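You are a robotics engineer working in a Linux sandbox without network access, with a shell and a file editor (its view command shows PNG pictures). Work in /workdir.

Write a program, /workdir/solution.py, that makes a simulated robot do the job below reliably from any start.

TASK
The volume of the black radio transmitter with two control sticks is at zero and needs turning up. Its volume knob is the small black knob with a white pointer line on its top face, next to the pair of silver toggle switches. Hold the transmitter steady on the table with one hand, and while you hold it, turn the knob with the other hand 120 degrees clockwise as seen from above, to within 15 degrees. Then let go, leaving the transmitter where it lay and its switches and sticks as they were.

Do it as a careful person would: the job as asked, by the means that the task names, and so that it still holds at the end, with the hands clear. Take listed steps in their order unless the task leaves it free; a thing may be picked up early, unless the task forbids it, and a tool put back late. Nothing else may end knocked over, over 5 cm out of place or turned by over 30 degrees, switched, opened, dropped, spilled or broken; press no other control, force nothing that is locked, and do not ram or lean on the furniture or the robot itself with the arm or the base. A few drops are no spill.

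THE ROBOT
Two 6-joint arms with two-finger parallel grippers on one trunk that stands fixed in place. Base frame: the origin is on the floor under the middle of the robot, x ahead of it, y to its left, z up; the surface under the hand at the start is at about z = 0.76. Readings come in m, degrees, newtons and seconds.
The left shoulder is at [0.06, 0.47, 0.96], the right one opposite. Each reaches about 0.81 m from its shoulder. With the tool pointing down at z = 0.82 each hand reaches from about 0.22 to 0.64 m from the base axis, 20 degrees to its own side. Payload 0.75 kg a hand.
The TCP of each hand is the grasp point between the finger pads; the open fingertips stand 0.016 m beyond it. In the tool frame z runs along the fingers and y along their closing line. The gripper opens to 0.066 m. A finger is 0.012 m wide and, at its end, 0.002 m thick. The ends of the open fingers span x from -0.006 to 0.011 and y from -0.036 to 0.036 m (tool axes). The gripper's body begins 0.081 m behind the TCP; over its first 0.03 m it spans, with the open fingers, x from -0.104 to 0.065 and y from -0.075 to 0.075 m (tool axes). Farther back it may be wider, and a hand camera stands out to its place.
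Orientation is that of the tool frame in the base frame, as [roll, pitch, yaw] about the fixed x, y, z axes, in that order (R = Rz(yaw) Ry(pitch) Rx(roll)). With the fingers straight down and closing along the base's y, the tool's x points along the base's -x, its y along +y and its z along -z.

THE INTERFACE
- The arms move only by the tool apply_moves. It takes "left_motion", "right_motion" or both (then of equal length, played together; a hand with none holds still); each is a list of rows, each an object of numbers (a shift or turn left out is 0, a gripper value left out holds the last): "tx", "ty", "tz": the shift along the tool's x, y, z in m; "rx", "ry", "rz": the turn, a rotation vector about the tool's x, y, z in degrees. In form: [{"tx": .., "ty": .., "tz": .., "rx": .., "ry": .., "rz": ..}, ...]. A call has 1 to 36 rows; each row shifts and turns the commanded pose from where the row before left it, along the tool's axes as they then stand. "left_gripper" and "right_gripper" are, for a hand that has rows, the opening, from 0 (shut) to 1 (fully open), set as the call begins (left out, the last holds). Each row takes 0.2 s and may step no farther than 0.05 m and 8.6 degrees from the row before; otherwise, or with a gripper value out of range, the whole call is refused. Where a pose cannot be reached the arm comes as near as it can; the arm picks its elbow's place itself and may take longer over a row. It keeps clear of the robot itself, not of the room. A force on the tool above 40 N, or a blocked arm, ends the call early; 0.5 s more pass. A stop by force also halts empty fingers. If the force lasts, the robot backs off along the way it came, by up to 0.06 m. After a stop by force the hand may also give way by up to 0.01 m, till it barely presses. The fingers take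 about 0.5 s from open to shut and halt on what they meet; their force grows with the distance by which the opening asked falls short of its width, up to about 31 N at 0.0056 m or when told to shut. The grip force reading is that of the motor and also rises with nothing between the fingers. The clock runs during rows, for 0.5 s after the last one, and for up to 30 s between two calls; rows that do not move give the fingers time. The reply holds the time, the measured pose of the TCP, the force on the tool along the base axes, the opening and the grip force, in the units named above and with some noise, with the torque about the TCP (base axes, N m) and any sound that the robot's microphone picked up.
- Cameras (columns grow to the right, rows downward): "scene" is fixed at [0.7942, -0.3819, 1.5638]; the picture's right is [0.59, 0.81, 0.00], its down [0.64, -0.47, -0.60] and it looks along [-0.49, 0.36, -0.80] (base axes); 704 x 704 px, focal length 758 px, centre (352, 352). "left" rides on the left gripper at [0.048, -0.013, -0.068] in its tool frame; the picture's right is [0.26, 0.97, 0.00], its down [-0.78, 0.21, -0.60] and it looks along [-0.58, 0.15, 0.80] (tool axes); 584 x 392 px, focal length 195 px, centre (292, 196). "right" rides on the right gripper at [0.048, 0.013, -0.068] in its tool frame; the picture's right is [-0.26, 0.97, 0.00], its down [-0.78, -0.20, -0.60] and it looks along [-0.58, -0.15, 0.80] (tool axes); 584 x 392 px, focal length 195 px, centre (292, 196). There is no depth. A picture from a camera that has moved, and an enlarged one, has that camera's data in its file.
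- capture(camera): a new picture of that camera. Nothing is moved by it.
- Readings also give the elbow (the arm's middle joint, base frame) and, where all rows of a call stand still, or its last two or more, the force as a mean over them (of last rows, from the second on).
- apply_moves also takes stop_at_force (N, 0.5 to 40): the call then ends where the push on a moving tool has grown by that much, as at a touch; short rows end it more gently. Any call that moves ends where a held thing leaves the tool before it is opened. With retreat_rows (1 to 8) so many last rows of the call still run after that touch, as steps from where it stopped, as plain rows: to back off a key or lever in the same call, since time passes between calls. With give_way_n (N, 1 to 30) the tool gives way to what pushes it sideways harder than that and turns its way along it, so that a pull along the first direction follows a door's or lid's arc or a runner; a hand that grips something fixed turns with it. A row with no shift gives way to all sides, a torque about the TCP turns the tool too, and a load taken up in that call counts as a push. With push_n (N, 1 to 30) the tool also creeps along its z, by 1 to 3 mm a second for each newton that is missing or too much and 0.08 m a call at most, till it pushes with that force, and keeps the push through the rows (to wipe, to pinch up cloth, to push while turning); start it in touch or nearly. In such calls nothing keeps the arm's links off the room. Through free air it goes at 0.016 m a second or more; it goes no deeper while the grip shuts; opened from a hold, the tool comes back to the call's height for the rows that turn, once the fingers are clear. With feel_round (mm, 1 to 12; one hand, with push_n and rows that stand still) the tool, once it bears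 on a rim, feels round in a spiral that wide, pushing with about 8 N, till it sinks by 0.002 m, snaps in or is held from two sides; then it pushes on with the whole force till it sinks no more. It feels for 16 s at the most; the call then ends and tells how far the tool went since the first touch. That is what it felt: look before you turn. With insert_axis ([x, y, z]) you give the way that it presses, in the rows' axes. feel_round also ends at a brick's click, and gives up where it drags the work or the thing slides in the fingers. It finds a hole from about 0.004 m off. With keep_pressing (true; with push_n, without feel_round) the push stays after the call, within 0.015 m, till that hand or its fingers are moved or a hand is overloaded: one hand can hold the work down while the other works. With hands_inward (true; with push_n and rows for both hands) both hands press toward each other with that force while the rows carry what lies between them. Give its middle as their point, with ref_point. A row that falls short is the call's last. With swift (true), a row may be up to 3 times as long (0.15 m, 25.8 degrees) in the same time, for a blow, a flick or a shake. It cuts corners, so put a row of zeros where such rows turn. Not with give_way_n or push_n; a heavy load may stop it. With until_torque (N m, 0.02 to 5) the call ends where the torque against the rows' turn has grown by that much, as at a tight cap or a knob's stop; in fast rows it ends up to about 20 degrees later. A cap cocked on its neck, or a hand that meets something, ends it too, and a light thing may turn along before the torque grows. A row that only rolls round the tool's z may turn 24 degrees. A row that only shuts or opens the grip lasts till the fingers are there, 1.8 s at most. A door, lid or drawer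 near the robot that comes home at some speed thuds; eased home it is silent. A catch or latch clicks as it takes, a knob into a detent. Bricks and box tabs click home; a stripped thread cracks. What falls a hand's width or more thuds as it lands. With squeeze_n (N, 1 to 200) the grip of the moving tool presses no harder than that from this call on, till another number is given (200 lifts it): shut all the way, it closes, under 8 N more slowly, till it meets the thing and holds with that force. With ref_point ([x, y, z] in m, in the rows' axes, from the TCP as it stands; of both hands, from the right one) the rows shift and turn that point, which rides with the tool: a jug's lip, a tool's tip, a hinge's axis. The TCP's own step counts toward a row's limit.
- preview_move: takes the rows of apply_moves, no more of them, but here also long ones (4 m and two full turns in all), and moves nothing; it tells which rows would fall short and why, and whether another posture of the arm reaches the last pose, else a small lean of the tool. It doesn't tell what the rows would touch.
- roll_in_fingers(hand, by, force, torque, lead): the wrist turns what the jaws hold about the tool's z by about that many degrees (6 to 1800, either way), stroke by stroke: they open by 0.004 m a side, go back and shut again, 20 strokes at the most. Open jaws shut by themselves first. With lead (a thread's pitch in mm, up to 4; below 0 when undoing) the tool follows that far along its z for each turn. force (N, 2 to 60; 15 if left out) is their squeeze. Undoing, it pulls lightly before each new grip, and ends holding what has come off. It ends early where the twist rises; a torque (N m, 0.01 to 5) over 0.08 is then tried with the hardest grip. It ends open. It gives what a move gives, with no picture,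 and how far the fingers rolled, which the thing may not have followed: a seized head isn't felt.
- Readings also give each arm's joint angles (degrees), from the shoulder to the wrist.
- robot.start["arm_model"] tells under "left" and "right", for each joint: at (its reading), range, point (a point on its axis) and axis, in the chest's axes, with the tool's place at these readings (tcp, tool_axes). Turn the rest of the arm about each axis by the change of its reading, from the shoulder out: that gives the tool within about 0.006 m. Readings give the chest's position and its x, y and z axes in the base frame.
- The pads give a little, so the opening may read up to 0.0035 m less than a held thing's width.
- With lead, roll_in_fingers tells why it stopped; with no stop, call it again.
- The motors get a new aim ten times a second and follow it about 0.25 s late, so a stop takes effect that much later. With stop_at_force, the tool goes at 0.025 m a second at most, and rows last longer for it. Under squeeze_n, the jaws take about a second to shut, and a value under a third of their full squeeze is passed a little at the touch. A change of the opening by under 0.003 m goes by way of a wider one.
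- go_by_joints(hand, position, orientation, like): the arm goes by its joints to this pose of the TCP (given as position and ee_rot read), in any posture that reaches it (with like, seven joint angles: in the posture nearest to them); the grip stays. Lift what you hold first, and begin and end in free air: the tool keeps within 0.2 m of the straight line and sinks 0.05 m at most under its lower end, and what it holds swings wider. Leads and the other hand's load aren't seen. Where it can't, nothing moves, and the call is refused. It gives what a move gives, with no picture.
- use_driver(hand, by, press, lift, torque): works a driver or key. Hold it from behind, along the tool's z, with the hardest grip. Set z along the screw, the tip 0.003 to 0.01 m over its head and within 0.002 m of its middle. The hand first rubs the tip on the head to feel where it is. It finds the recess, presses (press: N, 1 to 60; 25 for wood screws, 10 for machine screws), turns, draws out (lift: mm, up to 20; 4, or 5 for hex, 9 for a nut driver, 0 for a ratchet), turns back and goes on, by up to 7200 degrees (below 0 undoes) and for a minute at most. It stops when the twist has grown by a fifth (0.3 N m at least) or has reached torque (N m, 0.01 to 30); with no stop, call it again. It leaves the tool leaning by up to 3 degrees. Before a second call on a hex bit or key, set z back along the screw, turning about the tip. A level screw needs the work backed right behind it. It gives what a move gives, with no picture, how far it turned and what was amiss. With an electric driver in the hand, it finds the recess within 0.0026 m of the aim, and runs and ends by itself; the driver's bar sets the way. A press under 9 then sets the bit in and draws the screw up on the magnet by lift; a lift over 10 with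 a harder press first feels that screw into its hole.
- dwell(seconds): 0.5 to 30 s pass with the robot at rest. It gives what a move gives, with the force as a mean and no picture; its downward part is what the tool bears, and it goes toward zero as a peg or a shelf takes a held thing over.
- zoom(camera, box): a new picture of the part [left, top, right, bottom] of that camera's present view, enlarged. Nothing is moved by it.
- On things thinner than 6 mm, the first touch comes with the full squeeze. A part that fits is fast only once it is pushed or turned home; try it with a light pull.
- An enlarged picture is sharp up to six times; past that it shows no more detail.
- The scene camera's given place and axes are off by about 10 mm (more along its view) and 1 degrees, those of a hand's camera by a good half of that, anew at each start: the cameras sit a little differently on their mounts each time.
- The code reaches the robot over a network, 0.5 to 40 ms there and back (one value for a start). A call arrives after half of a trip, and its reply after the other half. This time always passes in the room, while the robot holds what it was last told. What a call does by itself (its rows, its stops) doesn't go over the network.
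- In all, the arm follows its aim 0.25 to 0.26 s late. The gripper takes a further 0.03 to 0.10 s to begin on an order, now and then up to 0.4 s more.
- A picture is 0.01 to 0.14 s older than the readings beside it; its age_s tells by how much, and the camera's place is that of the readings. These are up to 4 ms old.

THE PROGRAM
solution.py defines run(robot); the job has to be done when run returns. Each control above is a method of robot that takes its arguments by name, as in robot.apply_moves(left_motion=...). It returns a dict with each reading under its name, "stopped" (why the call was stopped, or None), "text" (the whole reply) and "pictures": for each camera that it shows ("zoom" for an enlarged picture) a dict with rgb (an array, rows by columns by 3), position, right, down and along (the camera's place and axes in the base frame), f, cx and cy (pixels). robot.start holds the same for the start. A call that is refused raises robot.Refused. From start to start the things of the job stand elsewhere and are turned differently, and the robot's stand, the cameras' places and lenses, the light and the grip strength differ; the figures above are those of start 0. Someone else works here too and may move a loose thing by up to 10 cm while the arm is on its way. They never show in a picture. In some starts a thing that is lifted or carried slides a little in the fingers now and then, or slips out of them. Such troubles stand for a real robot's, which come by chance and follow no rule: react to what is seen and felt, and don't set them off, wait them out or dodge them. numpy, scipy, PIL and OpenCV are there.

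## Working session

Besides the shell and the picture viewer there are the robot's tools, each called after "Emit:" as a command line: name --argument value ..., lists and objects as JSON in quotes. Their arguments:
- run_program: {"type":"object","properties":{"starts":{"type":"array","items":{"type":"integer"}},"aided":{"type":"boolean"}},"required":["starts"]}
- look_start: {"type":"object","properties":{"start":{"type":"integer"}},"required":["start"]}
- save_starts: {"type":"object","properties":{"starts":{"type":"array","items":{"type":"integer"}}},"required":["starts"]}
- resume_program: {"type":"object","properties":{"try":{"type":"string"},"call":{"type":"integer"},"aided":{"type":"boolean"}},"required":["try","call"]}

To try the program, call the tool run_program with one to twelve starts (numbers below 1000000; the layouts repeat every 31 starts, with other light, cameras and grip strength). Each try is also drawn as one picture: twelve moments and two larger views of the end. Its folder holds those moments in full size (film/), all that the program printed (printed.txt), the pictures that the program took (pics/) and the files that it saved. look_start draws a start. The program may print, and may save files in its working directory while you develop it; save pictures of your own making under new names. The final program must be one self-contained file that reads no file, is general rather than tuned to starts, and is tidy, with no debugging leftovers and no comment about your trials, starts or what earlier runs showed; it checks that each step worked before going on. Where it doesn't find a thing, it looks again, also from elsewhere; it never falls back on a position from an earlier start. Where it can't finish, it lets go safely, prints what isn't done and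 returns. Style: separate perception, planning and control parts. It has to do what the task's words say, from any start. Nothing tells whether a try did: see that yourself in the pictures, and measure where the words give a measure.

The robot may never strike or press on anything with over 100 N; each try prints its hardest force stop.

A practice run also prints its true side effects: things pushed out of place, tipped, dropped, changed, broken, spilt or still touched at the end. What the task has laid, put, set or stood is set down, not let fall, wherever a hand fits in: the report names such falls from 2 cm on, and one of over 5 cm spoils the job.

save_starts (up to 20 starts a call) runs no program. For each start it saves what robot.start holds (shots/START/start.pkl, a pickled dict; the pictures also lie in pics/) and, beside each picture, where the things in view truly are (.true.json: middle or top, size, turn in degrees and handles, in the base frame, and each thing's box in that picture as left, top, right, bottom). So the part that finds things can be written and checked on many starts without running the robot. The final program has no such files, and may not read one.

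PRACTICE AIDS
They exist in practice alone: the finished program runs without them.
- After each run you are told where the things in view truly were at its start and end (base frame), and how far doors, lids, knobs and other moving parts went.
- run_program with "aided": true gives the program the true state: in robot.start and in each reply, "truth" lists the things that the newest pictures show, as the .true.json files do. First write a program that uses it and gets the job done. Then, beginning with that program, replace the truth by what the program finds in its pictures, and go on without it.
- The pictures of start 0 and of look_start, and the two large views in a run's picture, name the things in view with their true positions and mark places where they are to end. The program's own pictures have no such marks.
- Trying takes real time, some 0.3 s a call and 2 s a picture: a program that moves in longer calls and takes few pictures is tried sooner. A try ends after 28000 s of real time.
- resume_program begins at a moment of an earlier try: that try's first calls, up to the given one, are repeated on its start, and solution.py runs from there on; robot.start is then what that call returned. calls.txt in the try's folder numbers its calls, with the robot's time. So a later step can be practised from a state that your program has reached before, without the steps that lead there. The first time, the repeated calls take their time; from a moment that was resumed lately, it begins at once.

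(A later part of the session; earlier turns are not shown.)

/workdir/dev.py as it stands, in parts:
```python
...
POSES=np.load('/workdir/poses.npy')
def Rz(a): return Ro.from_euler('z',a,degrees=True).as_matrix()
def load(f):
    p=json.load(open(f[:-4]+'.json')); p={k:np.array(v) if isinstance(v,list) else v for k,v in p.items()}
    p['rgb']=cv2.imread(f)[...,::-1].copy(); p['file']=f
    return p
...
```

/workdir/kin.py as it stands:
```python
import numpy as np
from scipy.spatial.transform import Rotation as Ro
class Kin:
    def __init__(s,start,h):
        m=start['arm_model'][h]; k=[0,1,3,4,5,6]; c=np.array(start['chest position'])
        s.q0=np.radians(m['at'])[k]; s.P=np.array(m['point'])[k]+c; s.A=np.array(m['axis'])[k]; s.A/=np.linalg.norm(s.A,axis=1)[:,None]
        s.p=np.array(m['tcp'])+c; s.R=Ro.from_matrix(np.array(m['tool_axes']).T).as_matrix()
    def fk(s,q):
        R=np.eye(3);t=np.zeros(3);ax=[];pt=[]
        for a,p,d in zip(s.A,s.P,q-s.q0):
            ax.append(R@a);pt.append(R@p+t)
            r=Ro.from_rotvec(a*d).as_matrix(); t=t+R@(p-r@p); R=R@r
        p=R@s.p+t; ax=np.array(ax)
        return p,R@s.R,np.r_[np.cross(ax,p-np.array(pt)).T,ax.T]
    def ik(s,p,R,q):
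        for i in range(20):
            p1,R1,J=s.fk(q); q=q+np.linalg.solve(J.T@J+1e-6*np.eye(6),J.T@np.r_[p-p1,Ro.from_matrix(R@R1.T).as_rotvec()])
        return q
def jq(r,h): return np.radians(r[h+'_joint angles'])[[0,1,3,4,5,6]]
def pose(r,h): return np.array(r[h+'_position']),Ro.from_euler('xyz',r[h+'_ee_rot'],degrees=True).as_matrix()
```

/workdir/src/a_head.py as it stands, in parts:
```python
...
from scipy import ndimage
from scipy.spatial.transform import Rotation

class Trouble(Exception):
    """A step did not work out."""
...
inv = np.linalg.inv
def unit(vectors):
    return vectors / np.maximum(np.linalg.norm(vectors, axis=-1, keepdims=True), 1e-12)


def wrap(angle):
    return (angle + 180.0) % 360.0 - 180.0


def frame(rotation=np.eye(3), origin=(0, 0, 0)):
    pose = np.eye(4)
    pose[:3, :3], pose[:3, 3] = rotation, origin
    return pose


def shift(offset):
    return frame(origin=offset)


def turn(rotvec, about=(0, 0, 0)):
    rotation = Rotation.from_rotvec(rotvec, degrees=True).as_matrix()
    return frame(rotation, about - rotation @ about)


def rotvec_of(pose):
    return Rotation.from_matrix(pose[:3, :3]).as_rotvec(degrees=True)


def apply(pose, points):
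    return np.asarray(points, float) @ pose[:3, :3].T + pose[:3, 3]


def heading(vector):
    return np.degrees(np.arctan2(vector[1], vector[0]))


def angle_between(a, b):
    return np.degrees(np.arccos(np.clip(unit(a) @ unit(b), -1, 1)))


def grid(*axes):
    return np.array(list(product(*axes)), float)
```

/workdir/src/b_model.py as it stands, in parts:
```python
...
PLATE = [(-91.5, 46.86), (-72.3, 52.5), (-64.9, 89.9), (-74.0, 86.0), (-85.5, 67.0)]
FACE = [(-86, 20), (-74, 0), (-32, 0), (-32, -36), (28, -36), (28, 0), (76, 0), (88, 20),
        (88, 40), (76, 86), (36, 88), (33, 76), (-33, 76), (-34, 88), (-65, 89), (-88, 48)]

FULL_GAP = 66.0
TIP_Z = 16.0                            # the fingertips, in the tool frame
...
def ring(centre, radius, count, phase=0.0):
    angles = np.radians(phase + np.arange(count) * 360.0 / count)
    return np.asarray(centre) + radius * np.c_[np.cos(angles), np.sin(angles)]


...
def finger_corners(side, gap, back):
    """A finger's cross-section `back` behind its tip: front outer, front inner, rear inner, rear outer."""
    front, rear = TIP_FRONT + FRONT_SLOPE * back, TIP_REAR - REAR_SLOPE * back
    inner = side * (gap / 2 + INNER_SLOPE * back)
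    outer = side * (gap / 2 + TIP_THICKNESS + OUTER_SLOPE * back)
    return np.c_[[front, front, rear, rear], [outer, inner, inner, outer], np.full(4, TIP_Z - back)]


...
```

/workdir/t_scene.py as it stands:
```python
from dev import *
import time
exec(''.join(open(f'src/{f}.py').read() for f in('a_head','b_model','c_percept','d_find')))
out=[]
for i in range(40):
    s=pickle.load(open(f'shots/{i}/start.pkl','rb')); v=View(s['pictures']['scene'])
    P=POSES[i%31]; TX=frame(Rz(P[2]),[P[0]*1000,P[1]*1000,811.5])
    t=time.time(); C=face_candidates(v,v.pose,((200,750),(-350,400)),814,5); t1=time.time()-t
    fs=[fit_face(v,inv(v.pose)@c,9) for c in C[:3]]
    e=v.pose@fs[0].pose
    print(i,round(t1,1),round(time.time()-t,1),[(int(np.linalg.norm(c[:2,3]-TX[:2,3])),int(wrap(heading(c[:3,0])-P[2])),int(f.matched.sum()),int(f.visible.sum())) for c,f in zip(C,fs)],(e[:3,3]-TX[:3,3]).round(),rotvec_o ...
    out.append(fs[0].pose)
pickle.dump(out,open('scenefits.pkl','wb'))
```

View /workdir/pics/m.png

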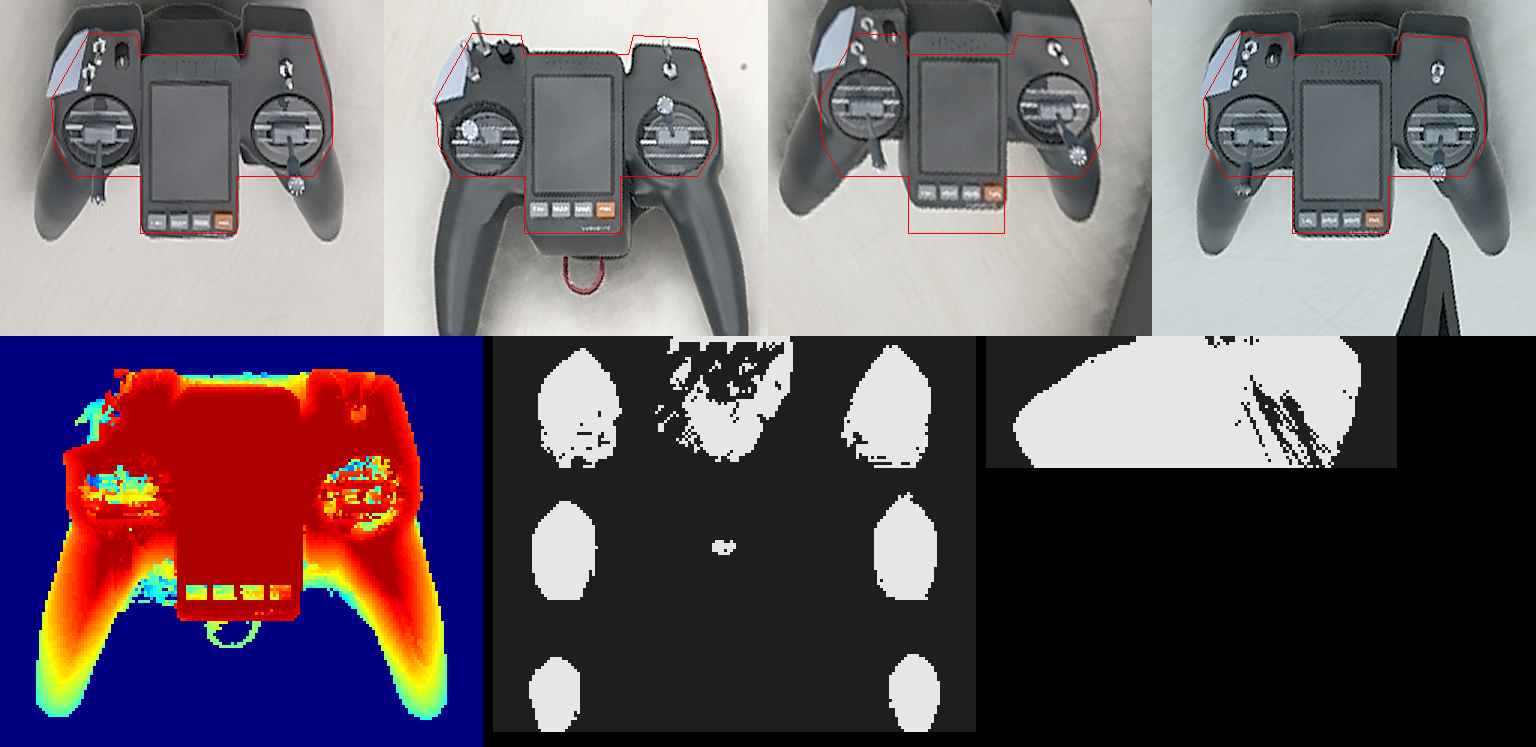

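```bash
cd /workdir; python3 - <<'E'
s=open('src/b_model.py').read()
a=s.index('FACE = [');b=s.index('FULL_GAP')
s=s[:a]+'''FACE = [(-81, 20), (-70, 6), (-27, 8), (-27, -31), (24, -31), (24, 8), (70, 6), (83, 20),
        (82, 40), (72, 78), (42, 80), (36, 68), (-30, 70), (-37, 82), (-68, 82), (-84, 50)]

'''+s[b:]
open('src/b_model.py','w').write(s)
E
sed -i 's/^for i in range(40)/for i in (1,10,15,24,26,31,32,35,36)/' t_scene.py; python3 t_scene.py
python3 - <<'E'
from dev import *
from kin import *
L=pickle.load(open('runs/008_start13/log.pkl','rb'))
K=Kin(L[0][1],'left')
S=[r for n,r in L if n=='tag' and r[0]=='step']
def M(p,R): T=np.eye(4);T[:3,:3]=R;T[:3,3]=p;return T
# true command = A @ nominal command; A from the settled last reading
A=M(*pose(S[-1][3],'left'))@np.linalg.inv(M(*S[-1][2]))
DQ=[];TAU=[];Q=[]
for _,h,(p,R),x in S:
    q=jq(x,h); C=A@M(p,R); qc=K.ik(C[:3,3],C[:3,:3],q); qm=K.ik(*pose(x,h),q)
    J=K.fk(qm)[2]; DQ.append(np.degrees(qc-qm)); TAU.append(J.T@np.r_[x[h+'_force'],x[h+'_moment']]); Q.append(np.degrees(qm))
DQ=np.array(DQ);TAU=np.array(TAU);Q=np.array(Q)
for j in range(6):
    a=np.polyfit(DQ[8:,j],TAU[8:,j],1); print(j,'kp Nm/rad',np.degrees(a[0]).round(1),'off',a[1].round(2),'dq range',DQ[8:,j].min().round(2),DQ[8:,j].max().round(2),'tau',TAU[8:,j].min().round(2),TAU[8:,j].max().round(2),'res',np.std(np.polyval(a,DQ[8:,j])-TAU[8:,j]).round(2))
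for i in range(8,len(S),2): print(S[i][3]['time'],DQ[i],(Q[i]-Q[i-2]))
E
```

```text
1 1.3 2.4 [(29, 8, 335, 504), (154, -105, 31, 504), (59, 32, 51, 504)] [-19.  -8.   9.] [-0.4  1.1  0.4]
10 1.3 2.3 [(7, 3, 383, 504), (136, 15, 28, 320), (114, -8, 45, 365)] [12. -3.  5.] [ 0.5 -0.2  0.6]
15 1.3 2.3 [(535, -156, 25, 504), (553, -138, 34, 504), (510, -174, 37, 480)] [  92. -525.   -2.] [   0.2    3.8 -156.6]
24 1.3 2.3 [(431, 71, 89, 403), (24, 0, 412, 504), (402, 71, 10, 411)] [-327. -283.   -2.] [-2.4 -6.6 69.9]
26 1.3 2.3 [(12, -2, 294, 504), (129, 27, 22, 504), (116, 3, 46, 504)] [ -8. -16. -12.] [-0.3 -0.6  0.7]
31 1.3 2.3 [(13, 2, 418, 504), (130, 26, 46, 504), (105, -69, 70, 504)] [-7. -9.  5.] [-0.6  0.1  0.5]
32 1.3 2.3 [(301, -51, 14, 435), (79, 2, 42, 504), (261, -57, 8, 424)] [  21. -302.   15.] [  0.2  -1.7 -51.1]
35 1.3 2.3 [(209, -90, 28, 473), (413, 35, 48, 430), (97, -12, 45, 504)] [-100.  176.    8.] [  0.9   0.1 -87.2]
36 1.3 2.3 [(7, 1, 344, 504), (98, 25, 44, 504), (176, 97, 21, 504)] [-15. -16. -17.] [-0.4 -0.4  0.6]
0 kp Nm/rad -49.8 off -0.03 dq range -0.13 0.18 tau -0.67 0.51 res 0.26
1 kp Nm/rad -49.9 off 0.69 dq range -0.76 1.12 tau -3.03 2.89 res 1.72
2 kp Nm/rad -509.9 off 0.35 dq range -0.59 0.61 tau -5.46 6.3 res 1.55
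3 kp Nm/rad -56.0 off 0.01 dq range -0.08 0.08 tau -0.24 0.22 res 0.11
4 kp Nm/rad 256.3 off 0.76 dq range -0.38 0.35 tau -3.42 3.73 res 1.61
5 kp Nm/rad -10.9 off 0.06 dq range -0.06 0.52 tau -0.06 0.07 res 0.02
75.8 [ 0.09  0.88  0.61 -0.07 -0.23 -0.06] [-0.19  0.7   2.25 -0.13 -0.42  0.07]
78.0 [ 0.05  0.87 -0.1  -0.07 -0.05  0.09] [ 0.04  0.01  0.71 -0.   -0.18 -0.15]
80.3 [ 0.12  1.   -0.31 -0.06  0.04  0.25] [ 0.11  0.57 -0.98  0.    0.42  0.  ]
82.5 [ 0.11  1.06 -0.44 -0.01  0.02  0.33] [ 0.17  0.65 -1.08 -0.03  0.53  0.08]
84.7 [ 0.18  0.93 -0.29 -0.04  0.09  0.41] [ 0.1   0.85 -1.39  0.04  0.45  0.08]
87.0 [ 0.08  0.97  0.1   0.01 -0.21  0.3 ] [ 0.09  0.24 -0.05 -0.06 -0.31  0.11]
89.2 [ 0.1   0.98  0.35 -0.03 -0.38  0.33] [-0.02  0.27  0.07  0.04 -0.43 -0.03]
91.5 [ 0.08  1.12  0.2   0.   -0.14  0.4 ] [ 0.02  0.38  0.69 -0.03 -1.29 -0.07]
93.7 [ 0.11  0.77 -0.17 -0.02  0.35  0.44] [-0.03  0.05  0.06  0.02  0.11 -0.03]
95.9 [ 0.08  0.45 -0.4   0.01  0.27  0.38] [ 0.03  0.03 -0.07 -0.03  0.67  0.05]
98.2 [ 0.09  0.15 -0.59  0.    0.22  0.39] [-0.01  0.02 -0.14  0.01  0.65 -0.01]
100.4 [ 0.08 -0.24 -0.4   0.02  0.11  0.36] [ 0.02 -0.02 -0.7  -0.01  1.03  0.02]
102.7 [ 0.17 -0.51  0.15 -0.02 -0.09  0.47] [ 0.34 -0.   -0.08  0.06 -0.01  0.31]
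104.9 [ 0.16 -0.65  0.39  0.08 -0.15  0.42] [ 0.45 -0.12  0.21 -0.06 -0.13  0.47]
107.1 [-0.07 -0.62  0.01  0.04 -0.02  0.3 ] [ 0.23 -0.03  0.38  0.04 -0.13  0.12]
109.4 [-0.06 -0.39 -0.33  0.03  0.08  0.11] [-0.45  0.03 -0.11 -0.02  0.08 -0.24]
111.6 [-0.13 -0.04 -0.49  0.01  0.21 -0.04] [-0.37 -0.08 -0.31 -0.01  0.07 -0.27]
115.6 [-0.04 -0.06 -0.2  -0.02  0.03  0.06] [-0.08  0.02 -0.29  0.03  0.18 -0.1 ]
131.7 [-0. -0.  0. -0. -0. -0.] [-0.04 -0.06 -0.2  -0.02  0.03  0.06]
```

```bash
cd /workdir; cat > clear.py <<'E'
from dev import *
exec(''.join(open(f'src/{f}.py').read() for f in('a_head','b_model')))
from scipy.spatial import cKDTree
def surf(gap):
    o=[]
    for side in(-1,1):
        for b in np.arange(0,25,.5):
            c=finger_corners(side,gap,b)
            for i in range(4): o.append(c[i]+np.linspace(0,1,25)[:,None]*(c[(i+1)%4]-c[i]))
    return np.vstack(o)
u=np.linspace(0,1,20)[:,None]
obs={'arm':(np.array([-58.4,81.05,1])+u*[0,5.95,15],1.4+.9*u[:,0]),'mode':(np.array([-64.9,64.9,1])+u*[0,5.95,15],1.4+.9*u[:,0])}
obs['nut']=(np.c_[ring(NUTS[0],4.6,24),np.full(24,2.)],np.zeros(24))
h=np.array([(x,y,3.) for x in np.arange(-31,-15,.5) for y in np.arange(50,76,.5) if np.hypot(min(x+24.5,0),max(y-69,0))<6.5]); obs['house']=(h,np.full(len(h),1.5))
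def tool(theta,gx,tip,lean=0,az=90):
    base=turn(Z*theta)@frame(np.diag([1.,-1,-1]))
    ax=np.cross(Z,[np.cos(np.radians(az)),np.sin(np.radians(az)),0])
    return shift([-44,76.6,tip])@turn(ax*lean)@base@shift([-gx,0,-16])
for gap,gx,tip,lean in((16,2,3.5,0),(8.5,2,3.5,0),(16,2,3.5,14)):
    t=cKDTree(surf(gap)); print('gap',gap,'gx',gx,'lean',lean)
    for th in list(range(-60,21,10))+list(range(120,201,10)):
        T=inv(tool(th,gx,tip,lean)); print('  ',th,[round(float((t.query(apply(T,p))[0]-r).min()),1) for p,r in obs.values()],end='' if th%30 else '\n')
    print()
E
python3 clear.py
```

```text
gap 16 gx 2 lean 0
   -60 [6.0, 3.1, 3.5, 2.7]
   -50 [7.8, 2.0, 4.9, 4.2]   -40 [9.4, 2.5, 6.3, 5.7]   -30 [9.8, 4.8, 7.8, 7.2]
   -20 [7.7, 7.1, 9.3, 8.8]   -10 [5.7, 8.9, 8.6, 7.1]   0 [4.0, 10.7, 7.1, 5.7]
   10 [2.1, 12.8, 5.7, 4.1]   20 [-0.2, 13.0, 4.3, 2.7]   120 [3.9, 3.1, 1.5, 5.1]
   130 [5.4, 2.0, 2.3, 6.8]   140 [6.9, 1.8, 3.6, 8.2]   150 [8.5, 4.0, 5.2, 9.7]
   160 [6.9, 6.4, 6.9, 11.2]   170 [4.9, 8.2, 6.2, 9.6]   180 [3.2, 10.1, 4.6, 8.2]
   190 [1.2, 12.2, 3.0, 6.5]   200 [-1.2, 12.3, 1.9, 5.1]
gap 8.5 gx 2 lean 0
   -60 [5.7, 6.6, 4.4, 4.3]
   -50 [6.8, 5.4, 5.2, 4.8]   -40 [8.1, 4.7, 6.1, 5.6]   -30 [7.9, 5.4, 6.9, 6.5]
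   -20 [6.6, 7.1, 7.7, 7.4]   -10 [5.5, 8.9, 7.3, 6.5]   0 [4.0, 10.2, 6.5, 5.7]
   10 [2.2, 11.3, 5.7, 4.7]   20 [1.3, 11.4, 4.8, 4.2]   120 [4.3, 6.6, 2.4, 6.3]
   130 [5.5, 5.4, 2.6, 7.1]   140 [6.5, 4.4, 3.4, 8.1]   150 [7.1, 4.8, 4.2, 9.0]
   160 [5.8, 6.4, 5.1, 9.9]   170 [4.7, 8.2, 4.7, 9.0]   180 [3.2, 9.5, 3.8, 8.2]
   190 [1.3, 10.7, 3.0, 7.1]   200 [0.9, 10.8, 2.5, 6.2]
gap 16 gx 2 lean 14
   -60 [2.3, 5.2, 3.6, 2.8]
   -50 [4.3, 4.4, 5.1, 4.2]   -40 [6.5, 3.6, 6.5, 5.7]   -30 [8.8, 4.5, 8.0, 7.2]
   -20 [8.3, 6.8, 9.5, 8.9]   -10 [6.0, 9.0, 8.2, 7.6]   0 [3.8, 10.8, 6.7, 6.1]
   10 [2.0, 12.6, 5.2, 4.7]   20 [0.2, 14.6, 3.7, 3.3]   120 [1.7, 5.2, 1.3, 5.3]
   130 [3.8, 4.4, 2.4, 6.8]   140 [6.0, 3.2, 3.8, 8.3]   150 [8.3, 3.7, 5.5, 9.8]
   160 [7.8, 5.8, 7.2, 11.3]   170 [5.5, 8.1, 5.9, 10.3]   180 [3.3, 9.9, 4.2, 8.8]
   190 [1.3, 11.7, 2.5, 7.4]   200 [-0.5, 13.8, 1.1, 5.9]
```

```bash
cd /workdir; python3 - <<'E'
s=open('src/a_head.py').read()
s=s.replace('''    rotation = Rotation.from_rotvec(rotvec, degrees=True).as_matrix()
''','''    rotation = cv2.Rodrigues(np.radians(np.asarray(rotvec, float)))[0]
''').replace('''from scipy.spatial.transform''','''from scipy.spatial.distance import cdist
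from scipy.spatial.transform''')
open('src/a_head.py','w').write(s)
E
cat > src/f_plan.py <<'E'
# --------------------------------------------------------------------------
# Planning
# --------------------------------------------------------------------------

REAL_JOINTS = [0, 1, 3, 4, 5, 6]        # of the seven that the robot reports
ELBOW, ROLL = 2, 5
LEAST_ELBOW = 30.0                      # the arm is all but straight here
POINTING_DOWN = frame(np.diag([1.0, -1.0, -1.0]))

KNOB_IN_TOOL = np.array([2.0, 0.0, TIP_Z - 5.1])    # the knob's top between the pads
KNOB_GAP = 15.5
HOVER = 22.0
# Headings of the tool's x on the face between which the fingers miss the switches.
STROKE_WINDOWS = [(0.0, -40.0), (176.0, 144.0)]

HANDLE = np.array([(66, -8, -22, 21), (77, -30, -27, 19), (82.5, -40, -29.5, 17), (85.5, -50, -32, 15.5),
                   (87.7, -60, -35, 14.5), (90, -70, -38, 12.5), (91.5, -78, -40, 10)], float)
HANDLE_ACROSS = unit(np.array([0.965, 0.26, 0.0]))
HANDLE_GAP = 50.0


def balls(points, radius):
    points = np.reshape(points, (-1, 3))
    return np.c_[points, np.broadcast_to(radius, len(points))]


def placed_balls(pose, body):
    return balls(apply(pose, body[:, :3]), body[:, 3])


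def clearance(first, second):
    return (cdist(first[:, :3], second[:, :3]) - first[:, 3:] - second[:, 3]).min()


def finger_balls(gap):
    corners = [finger_corners(side, gap, back) for side in (-1, 1) for back in (0, 12, 25, 40, 55)]
    humps = grid([-18, 3, 24], [-gap / 2 - 15, gap / 2 + 15], [-50, -68])
    return np.vstack([balls(corners, 1.0), balls(humps, 12)])


PALM_BALLS = np.vstack([
    balls(grid([-8, 10], np.linspace(-56, 56, 6), [-97]), 23),      # the fingers' rail
    balls(grid([56], [-15, 15], [-80]), 15),                        # the camera
    balls([(-85, 0, -117), (-45, 0, -120)], (32, 22)),              # the bracket on the back
    balls(grid([0], [0], [-135, -165, -200]), 36)])
CONTROL_BALLS = np.vstack([
    balls([(60.2, 25.4, 10), (60.2, 25.4, 21), (-58.2, 19, 10), (-58.2, 14, 20)], 7),
    balls([(x, y + 4, 11) for x, y in NUTS] + [(x, y, 2) for x, y in BUTTONS], 7)])
SHELL_BALLS = np.vstack([
    balls(grid(np.linspace(-76, 78, 12), np.linspace(10, 76, 6), [-13, -35]), 15),
    balls(grid(np.linspace(-19, 16, 4), [-25, -10], [-9, -30]), 15),
    HANDLE, HANDLE * (-1, 1, 1, 1)])


class Arm:
    """The kinematics of one arm, as its motors read."""

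    def __init__(self, start, name):
        model = start["arm_model"][name]
        chest = frame(np.transpose(start["chest axes"]), 1000 * np.array(start["chest position"]))
        self.name = name
        self.home = np.array(model["at"])[REAL_JOINTS]
        self.low, self.high = np.array(model["range"])[REAL_JOINTS].T
        self.points = apply(chest, 1000 * np.array(model["point"])[REAL_JOINTS])
        self.axes = unit(np.array(model["axis"])[REAL_JOINTS] @ chest[:3, :3].T)
        rotation = Rotation.from_matrix(np.transpose(model["tool_axes"])).as_matrix()
        self.tool = chest @ frame(rotation, 1000 * np.array(model["tcp"]))
        self.shoulder = self.points[1]
        self.wrist_in_tool = apply(inv(self.tool), self.points[4])
        straightest = np.where(np.arange(6) == ELBOW, LEAST_ELBOW, self.home)
        self.reach = np.linalg.norm(self.chain(straightest)[1][4] - self.shoulder)

    def chain(self, joints):
        """The tool's pose, and each joint's point and axis."""
        motion, points, axes = np.eye(4), [], []
        for point, axis, angle in zip(self.points, self.axes, joints - self.home):
            points.append(apply(motion, point))
            axes.append(motion[:3, :3] @ axis)
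            motion = motion @ turn(axis * angle, point)
        return motion @ self.tool, np.array(points), np.array(axes)

    def pose(self, joints):
        return self.chain(joints)[0]

    def reaches(self, pose):
        return np.linalg.norm(apply(pose, self.wrist_in_tool) - self.shoulder) <= self.reach

    def solve(self, pose, seed=None):
        """The joints for a pose, nearest to `seed`, or None.  The roll is not held to its range."""
        joints = np.array(self.home if seed is None else seed, float)
        for _ in range(40):
            tool, points, axes = self.chain(joints)
            error = np.r_[np.degrees(pose[:3, 3] - tool[:3, 3]), 200 * rotvec_of(pose @ inv(tool))]
            if abs(error).max() < 0.5:
                inside = (joints >= self.low) & (joints <= self.high)
                return joints if inside[:ROLL].all() else None
            slopes = np.vstack([np.cross(axes, tool[:3, 3] - points).T, 200 * axes.T])
            step = np.linalg.solve(slopes.T @ slopes + np.eye(6), slopes.T @ error)
            joints += step / max(1.0, abs(step).max() / 25)
            joints[ELBOW] = max(joints[ELBOW], 14.0)
        return None

    def posture(self, pose):
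        """The joints for a pose, with room to spare at every joint's ends, or None."""
        joints = self.solve(pose) if self.reaches(pose) else None
        if joints is None:
            return None
        joints[ROLL] = wrap(joints[ROLL])
        return joints if ((joints > self.low + 4) & (joints < self.high - 4)).all() else None

    def body(self, joints, gap):
        tool, points, _ = self.chain(joints)
        links = [np.linspace(points[a], points[b], 7) for a, b in ((1, 2), (2, 4))]
        return np.vstack([placed_balls(tool, np.vstack([finger_balls(gap), PALM_BALLS])), balls(links, 36)])


def leaning(toward, degrees):
    """The turn that tips an upright hand's wrist toward a direction."""
    return turn(unit(np.cross(Z, toward)) * degrees)


def knob_grip(arm, face, tool_heading):
    """The tool's pose on the knob, in the face's frame: as upright as the arm's reach allows."""
    toward = apply(inv(face), arm.shoulder) - KNOB_TOP
    for lean in np.arange(0, 26, 0.5):
        grip = (shift(KNOB_TOP) @ leaning(toward, lean) @ turn(Z * tool_heading)
                @ POINTING_DOWN @ shift(-KNOB_IN_TOOL))
        if arm.reaches(face @ grip) and arm.reaches(face @ grip @ shift(-Z * HOVER)):
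            return grip
    return None


def lean_of(grip):
    return angle_between(grip[:3, 2], -Z)


Stroke = namedtuple("Stroke", "first last postures cost")


def stroke_options(arm, face):
    """The parts of the stroke windows that this arm can roll through."""
    for rank, (first, last) in enumerate(STROKE_WINDOWS):
        runs = [[]]
        for tool_heading in np.arange(first, last - 1, -4):
            grip = knob_grip(arm, face, tool_heading)
            joints = None if grip is None else arm.posture(face @ grip)
            if joints is None or abs(joints[ROLL]) > arm.high[ROLL] - 8:
                runs.append([])
            else:
                runs[-1].append((tool_heading, joints, lean_of(grip)))
        run = max(runs, key=len)
        if len(run) >= 6:
            span = run[0][0] - run[-1][0]
            cost = run[0][2] ** 2 / 8 + (40 - span) / 2 + 4 * rank
            yield Stroke(run[0][0], run[-1][0], [run[0][1], run[-1][1]], cost)


Hold = namedtuple("Hold", "grip width joints cost")


def handle_grips():
    """Grips across either handle that keep the hand off the table, the shell and the controls."""
    hand = np.vstack([finger_balls(HANDLE_GAP), PALM_BALLS])
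    for side, at, pitch, bank, flip in product((-1, 1), (2, 3, 4), range(-60, 61, 10), range(-30, 31, 10), (0, 180)):
        across = HANDLE_ACROSS * (1, side, 1)
        grip = (shift(HANDLE[at, :3] * (side, 1, 1)) @ turn(Z * heading(across)) @ turn(Y * bank) @ turn(X * pitch)
                @ turn(Z * (90 + flip)) @ POINTING_DOWN @ shift((-3, 0, 7 - TIP_Z)))
        body = placed_balls(grip, hand)
        room = min((body[:, 2] - body[:, 3]).min() + FACE_HEIGHT + 3, clearance(body, SHELL_BALLS) + 3,
                   clearance(body, CONTROL_BALLS) - 5)
        if room > 5:
            yield grip, 2 * HANDLE[at, 3], lean_of(grip) / 5 + abs(bank) / 5 + 2 * max(0, 11 - room)


def hold_options(arm, face, grips):
    for grip, width, cost in grips:
        if arm.reaches(face @ grip @ shift(-Z * 60)):
            joints = arm.posture(face @ grip)
            if joints is not None:
                yield Hold(grip, width, joints, cost)


Plan = namedtuple("Plan", "turner holder stroke hold room")


def plan_job(arms, face):
    """Which hand turns and which holds, and how."""
    grips, plans = list(handle_grips()), []
    for turner, holder in (arms, arms[::-1]):
        strokes = list(stroke_options(turner, face))
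        holds = list(hold_options(holder, face, grips)) if strokes else []
        for stroke in strokes:
            swept = np.vstack([turner.body(joints, KNOB_GAP) for joints in stroke.postures])
            swept = np.vstack([swept, swept + (0, 0, 40, 0)])
            for hold in holds:
                room = clearance(swept, holder.body(hold.joints, HANDLE_GAP))
                if room > 15:
                    cost = stroke.cost + hold.cost + max(0, 50 - room) / 2
                    plans.append((cost, Plan(turner.name, holder.name, stroke, hold, room)))
    if not plans:
        raise Trouble("the hands cannot reach both the knob and a handle")
    return min(plans, key=lambda entry: entry[0])[1]


E
cat > t_plan.py <<'E'
from dev import *
import time,sys
exec(''.join(open(f'src/{f}.py').read() for f in('a_head','b_model','f_plan')))
print(len(list(handle_grips())))
for i in range(31):
    s=pickle.load(open(f'shots/{i}/start.pkl','rb')); arms=[Arm(s,h) for h in('left','right')]
    P=POSES[i%31]; TX=frame(Rz(P[2]),[P[0]*1000,P[1]*1000,811.5]); t=time.time()
    try: p=plan_job(arms,TX)
    except Trouble as e: print(i,e); continue
    a=arms[p.turner=='right']; g=p.hold.grip
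    print(i,round(P[2]),p.turner,'lean',round(lean_of(knob_grip(a,TX,p.stroke.first))),p.stroke.first,p.stroke.last,'| hold',g[:3,3].round(),'lean',round(lean_of(g)),'az',round(heading(-g[:3,2])),'xh',round(heading(g[:3,0])),'cost',round(p.hold.cost),p.hold.joints.round(),'room',round(p.room),round(time.time()-t,1))
print(arms[0].reach)
E
python3 t_plan.py
```

```text
272
0 70 left lean 19 0.0 -40.0 | hold [-88. -52. -23.] lean 10 az 165 xh 75 cost 8 [32. 60. 45.  4. 66. 65.] room 45 1.3
1 the hands cannot reach both the knob and a handle
2 115 right lean 0 0.0 -40.0 | hold [ 88. -63. -26.] lean 0 az -180 xh 105 cost 0 [41. 37. 89.  0. 54. 81.] room 65 2.3
3 39 left lean 0 0.0 -40.0 | hold [-89. -66. -28.] lean 20 az -105 xh 75 cost 5 [37. 45. 78. 24. 55. 90.] room 46 2.1
4 61 left lean 0 0.0 -40.0 | hold [-89. -66. -28.] lean 20 az -105 xh 75 cost 5 [34. 61. 44. 20. 79. 73.] room 46 1.7
5 28 left lean 0 0.0 -40.0 | hold [-89. -66. -28.] lean 20 az -105 xh 75 cost 5 [ 40.  31. 106.  30.  38.  94.] room 46 2.6
6 80 right lean 2 176.0 144.0 | hold [ 83. -34. -23.] lean 28 az 62 xh -68 cost 20 [  36.   59.   50.    1.   43. -136.] room 19 1.0
7 158 right lean 0 0.0 -40.0 | hold [ 88. -63. -26.] lean 0 az -180 xh 105 cost 0 [ 48.  41.  82.   0.  57. 132.] room 65 2.5
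8 58 left lean 0 0.0 -40.0 | hold [-88. -57. -26.] lean 31 az -122 xh 81 cost 13 [35. 60. 51. 34. 68. 67.] room 50 1.6
9 148 right lean 24 0.0 -40.0 | hold [-88. -63. -26.] lean 0 az -180 xh 75 cost 0 [30. 58. 47.  0. 74. 72.] room 61 2.7
10 123 right lean 1 0.0 -40.0 | hold [ 88. -63. -26.] lean 0 az -180 xh 105 cost 0 [36. 59. 46.  0. 75. 84.] room 66 1.5
11 124 right lean 0 0.0 -40.0 | hold [ 88. -63. -26.] lean 0 az -180 xh 105 cost 0 [44. 49. 66.  0. 65. 93.] room 65 2.1
12 99 right lean 0 0.0 -32.0 | hold [ 88. -63. -26.] lean 0 az -180 xh 105 cost 0 [40. 53. 58.  0. 69. 65.] room 63 1.5
13 70 left lean 0 0.0 -40.0 | hold [-89. -66. -28.] lean 20 az -105 xh 75 cost 5 [38. 59. 49. 20. 78. 69.] room 46 1.9
14 152 right lean 4 0.0 -40.0 | hold [ 88. -63. -26.] lean 0 az -180 xh 105 cost 0 [ 41.  40.  84.   0.  56. 118.] room 68 2.0
15 the hands cannot reach both the knob and a handle
16 34 left lean 12 0.0 -40.0 | hold [-89. -64. -27.] lean 10 az -105 xh 75 cost 2 [ 32.  64.  37.  10.  77. 101.] room 57 1.8
17 36 left lean 7 0.0 -40.0 | hold [-89. -64. -27.] lean 10 az -105 xh 75 cost 2 [32. 33. 98. 13. 48. 92.] room 50 2.5
18 135 right lean 12 0.0 -40.0 | hold [ 88. -63. -26.] lean 0 az -180 xh 105 cost 0 [ 31.  28. 107.   0.  45.  92.] room 82 2.1
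19 57 left lean 3 0.0 -40.0 | hold [-89. -66. -28.] lean 20 az -105 xh 75 cost 5 [30. 51. 64. 21. 70. 70.] room 52 1.6
20 84 right lean 0 176.0 144.0 | hold [ 88. -63. -26.] lean 0 az -180 xh 105 cost 0 [39. 58. 47.  0. 74. 48.] room 33 1.5
21 70 left lean 5 0.0 -40.0 | hold [-89. -54. -24.] lean 22 az -168 xh 78 cost 20 [33. 62. 42. 19. 62. 59.] room 38 1.0
22 125 right lean 12 0.0 -40.0 | hold [ 88. -52. -23.] lean 10 az 15 xh 105 cost 8 [33. 55. 54.  1. 61. 83.] room 77 1.3
23 148 right lean 0 0.0 -40.0 | hold [ 88. -63. -26.] lean 0 az -180 xh 105 cost 0 [ 52.  48.  68.   0.  64. 126.] room 65 1.7
24 19 left lean 9 0.0 -40.0 | hold [-89. -64. -27.] lean 10 az -105 xh 75 cost 2 [ 35.  52.  60.  10.  63. 117.] room 49 2.3
25 44 left lean 0 0.0 -40.0 | hold [-89. -66. -28.] lean 20 az -105 xh 75 cost 5 [34. 59. 48. 21. 72. 89.] room 46 2.0
26 the hands cannot reach both the knob and a handle
27 the hands cannot reach both the knob and a handle
28 22 left lean 0 0.0 -40.0 | hold [-89. -66. -28.] lean 20 az -105 xh 75 cost 5 [ 44.  31. 104.  28.  35. 106.] room 46 2.5
29 134 right lean 0 0.0 -40.0 | hold [ 88. -63. -26.] lean 0 az -180 xh 105 cost 0 [ 40.  40.  84.   0.  56. 100.] room 65 2.1
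30 64 left lean 1 0.0 -40.0 | hold [-88. -63. -26.] lean 0 az -180 xh 75 cost 0 [38. 62. 40.  0. 78. 80.] room 34 1.1
597.7176575698448
```

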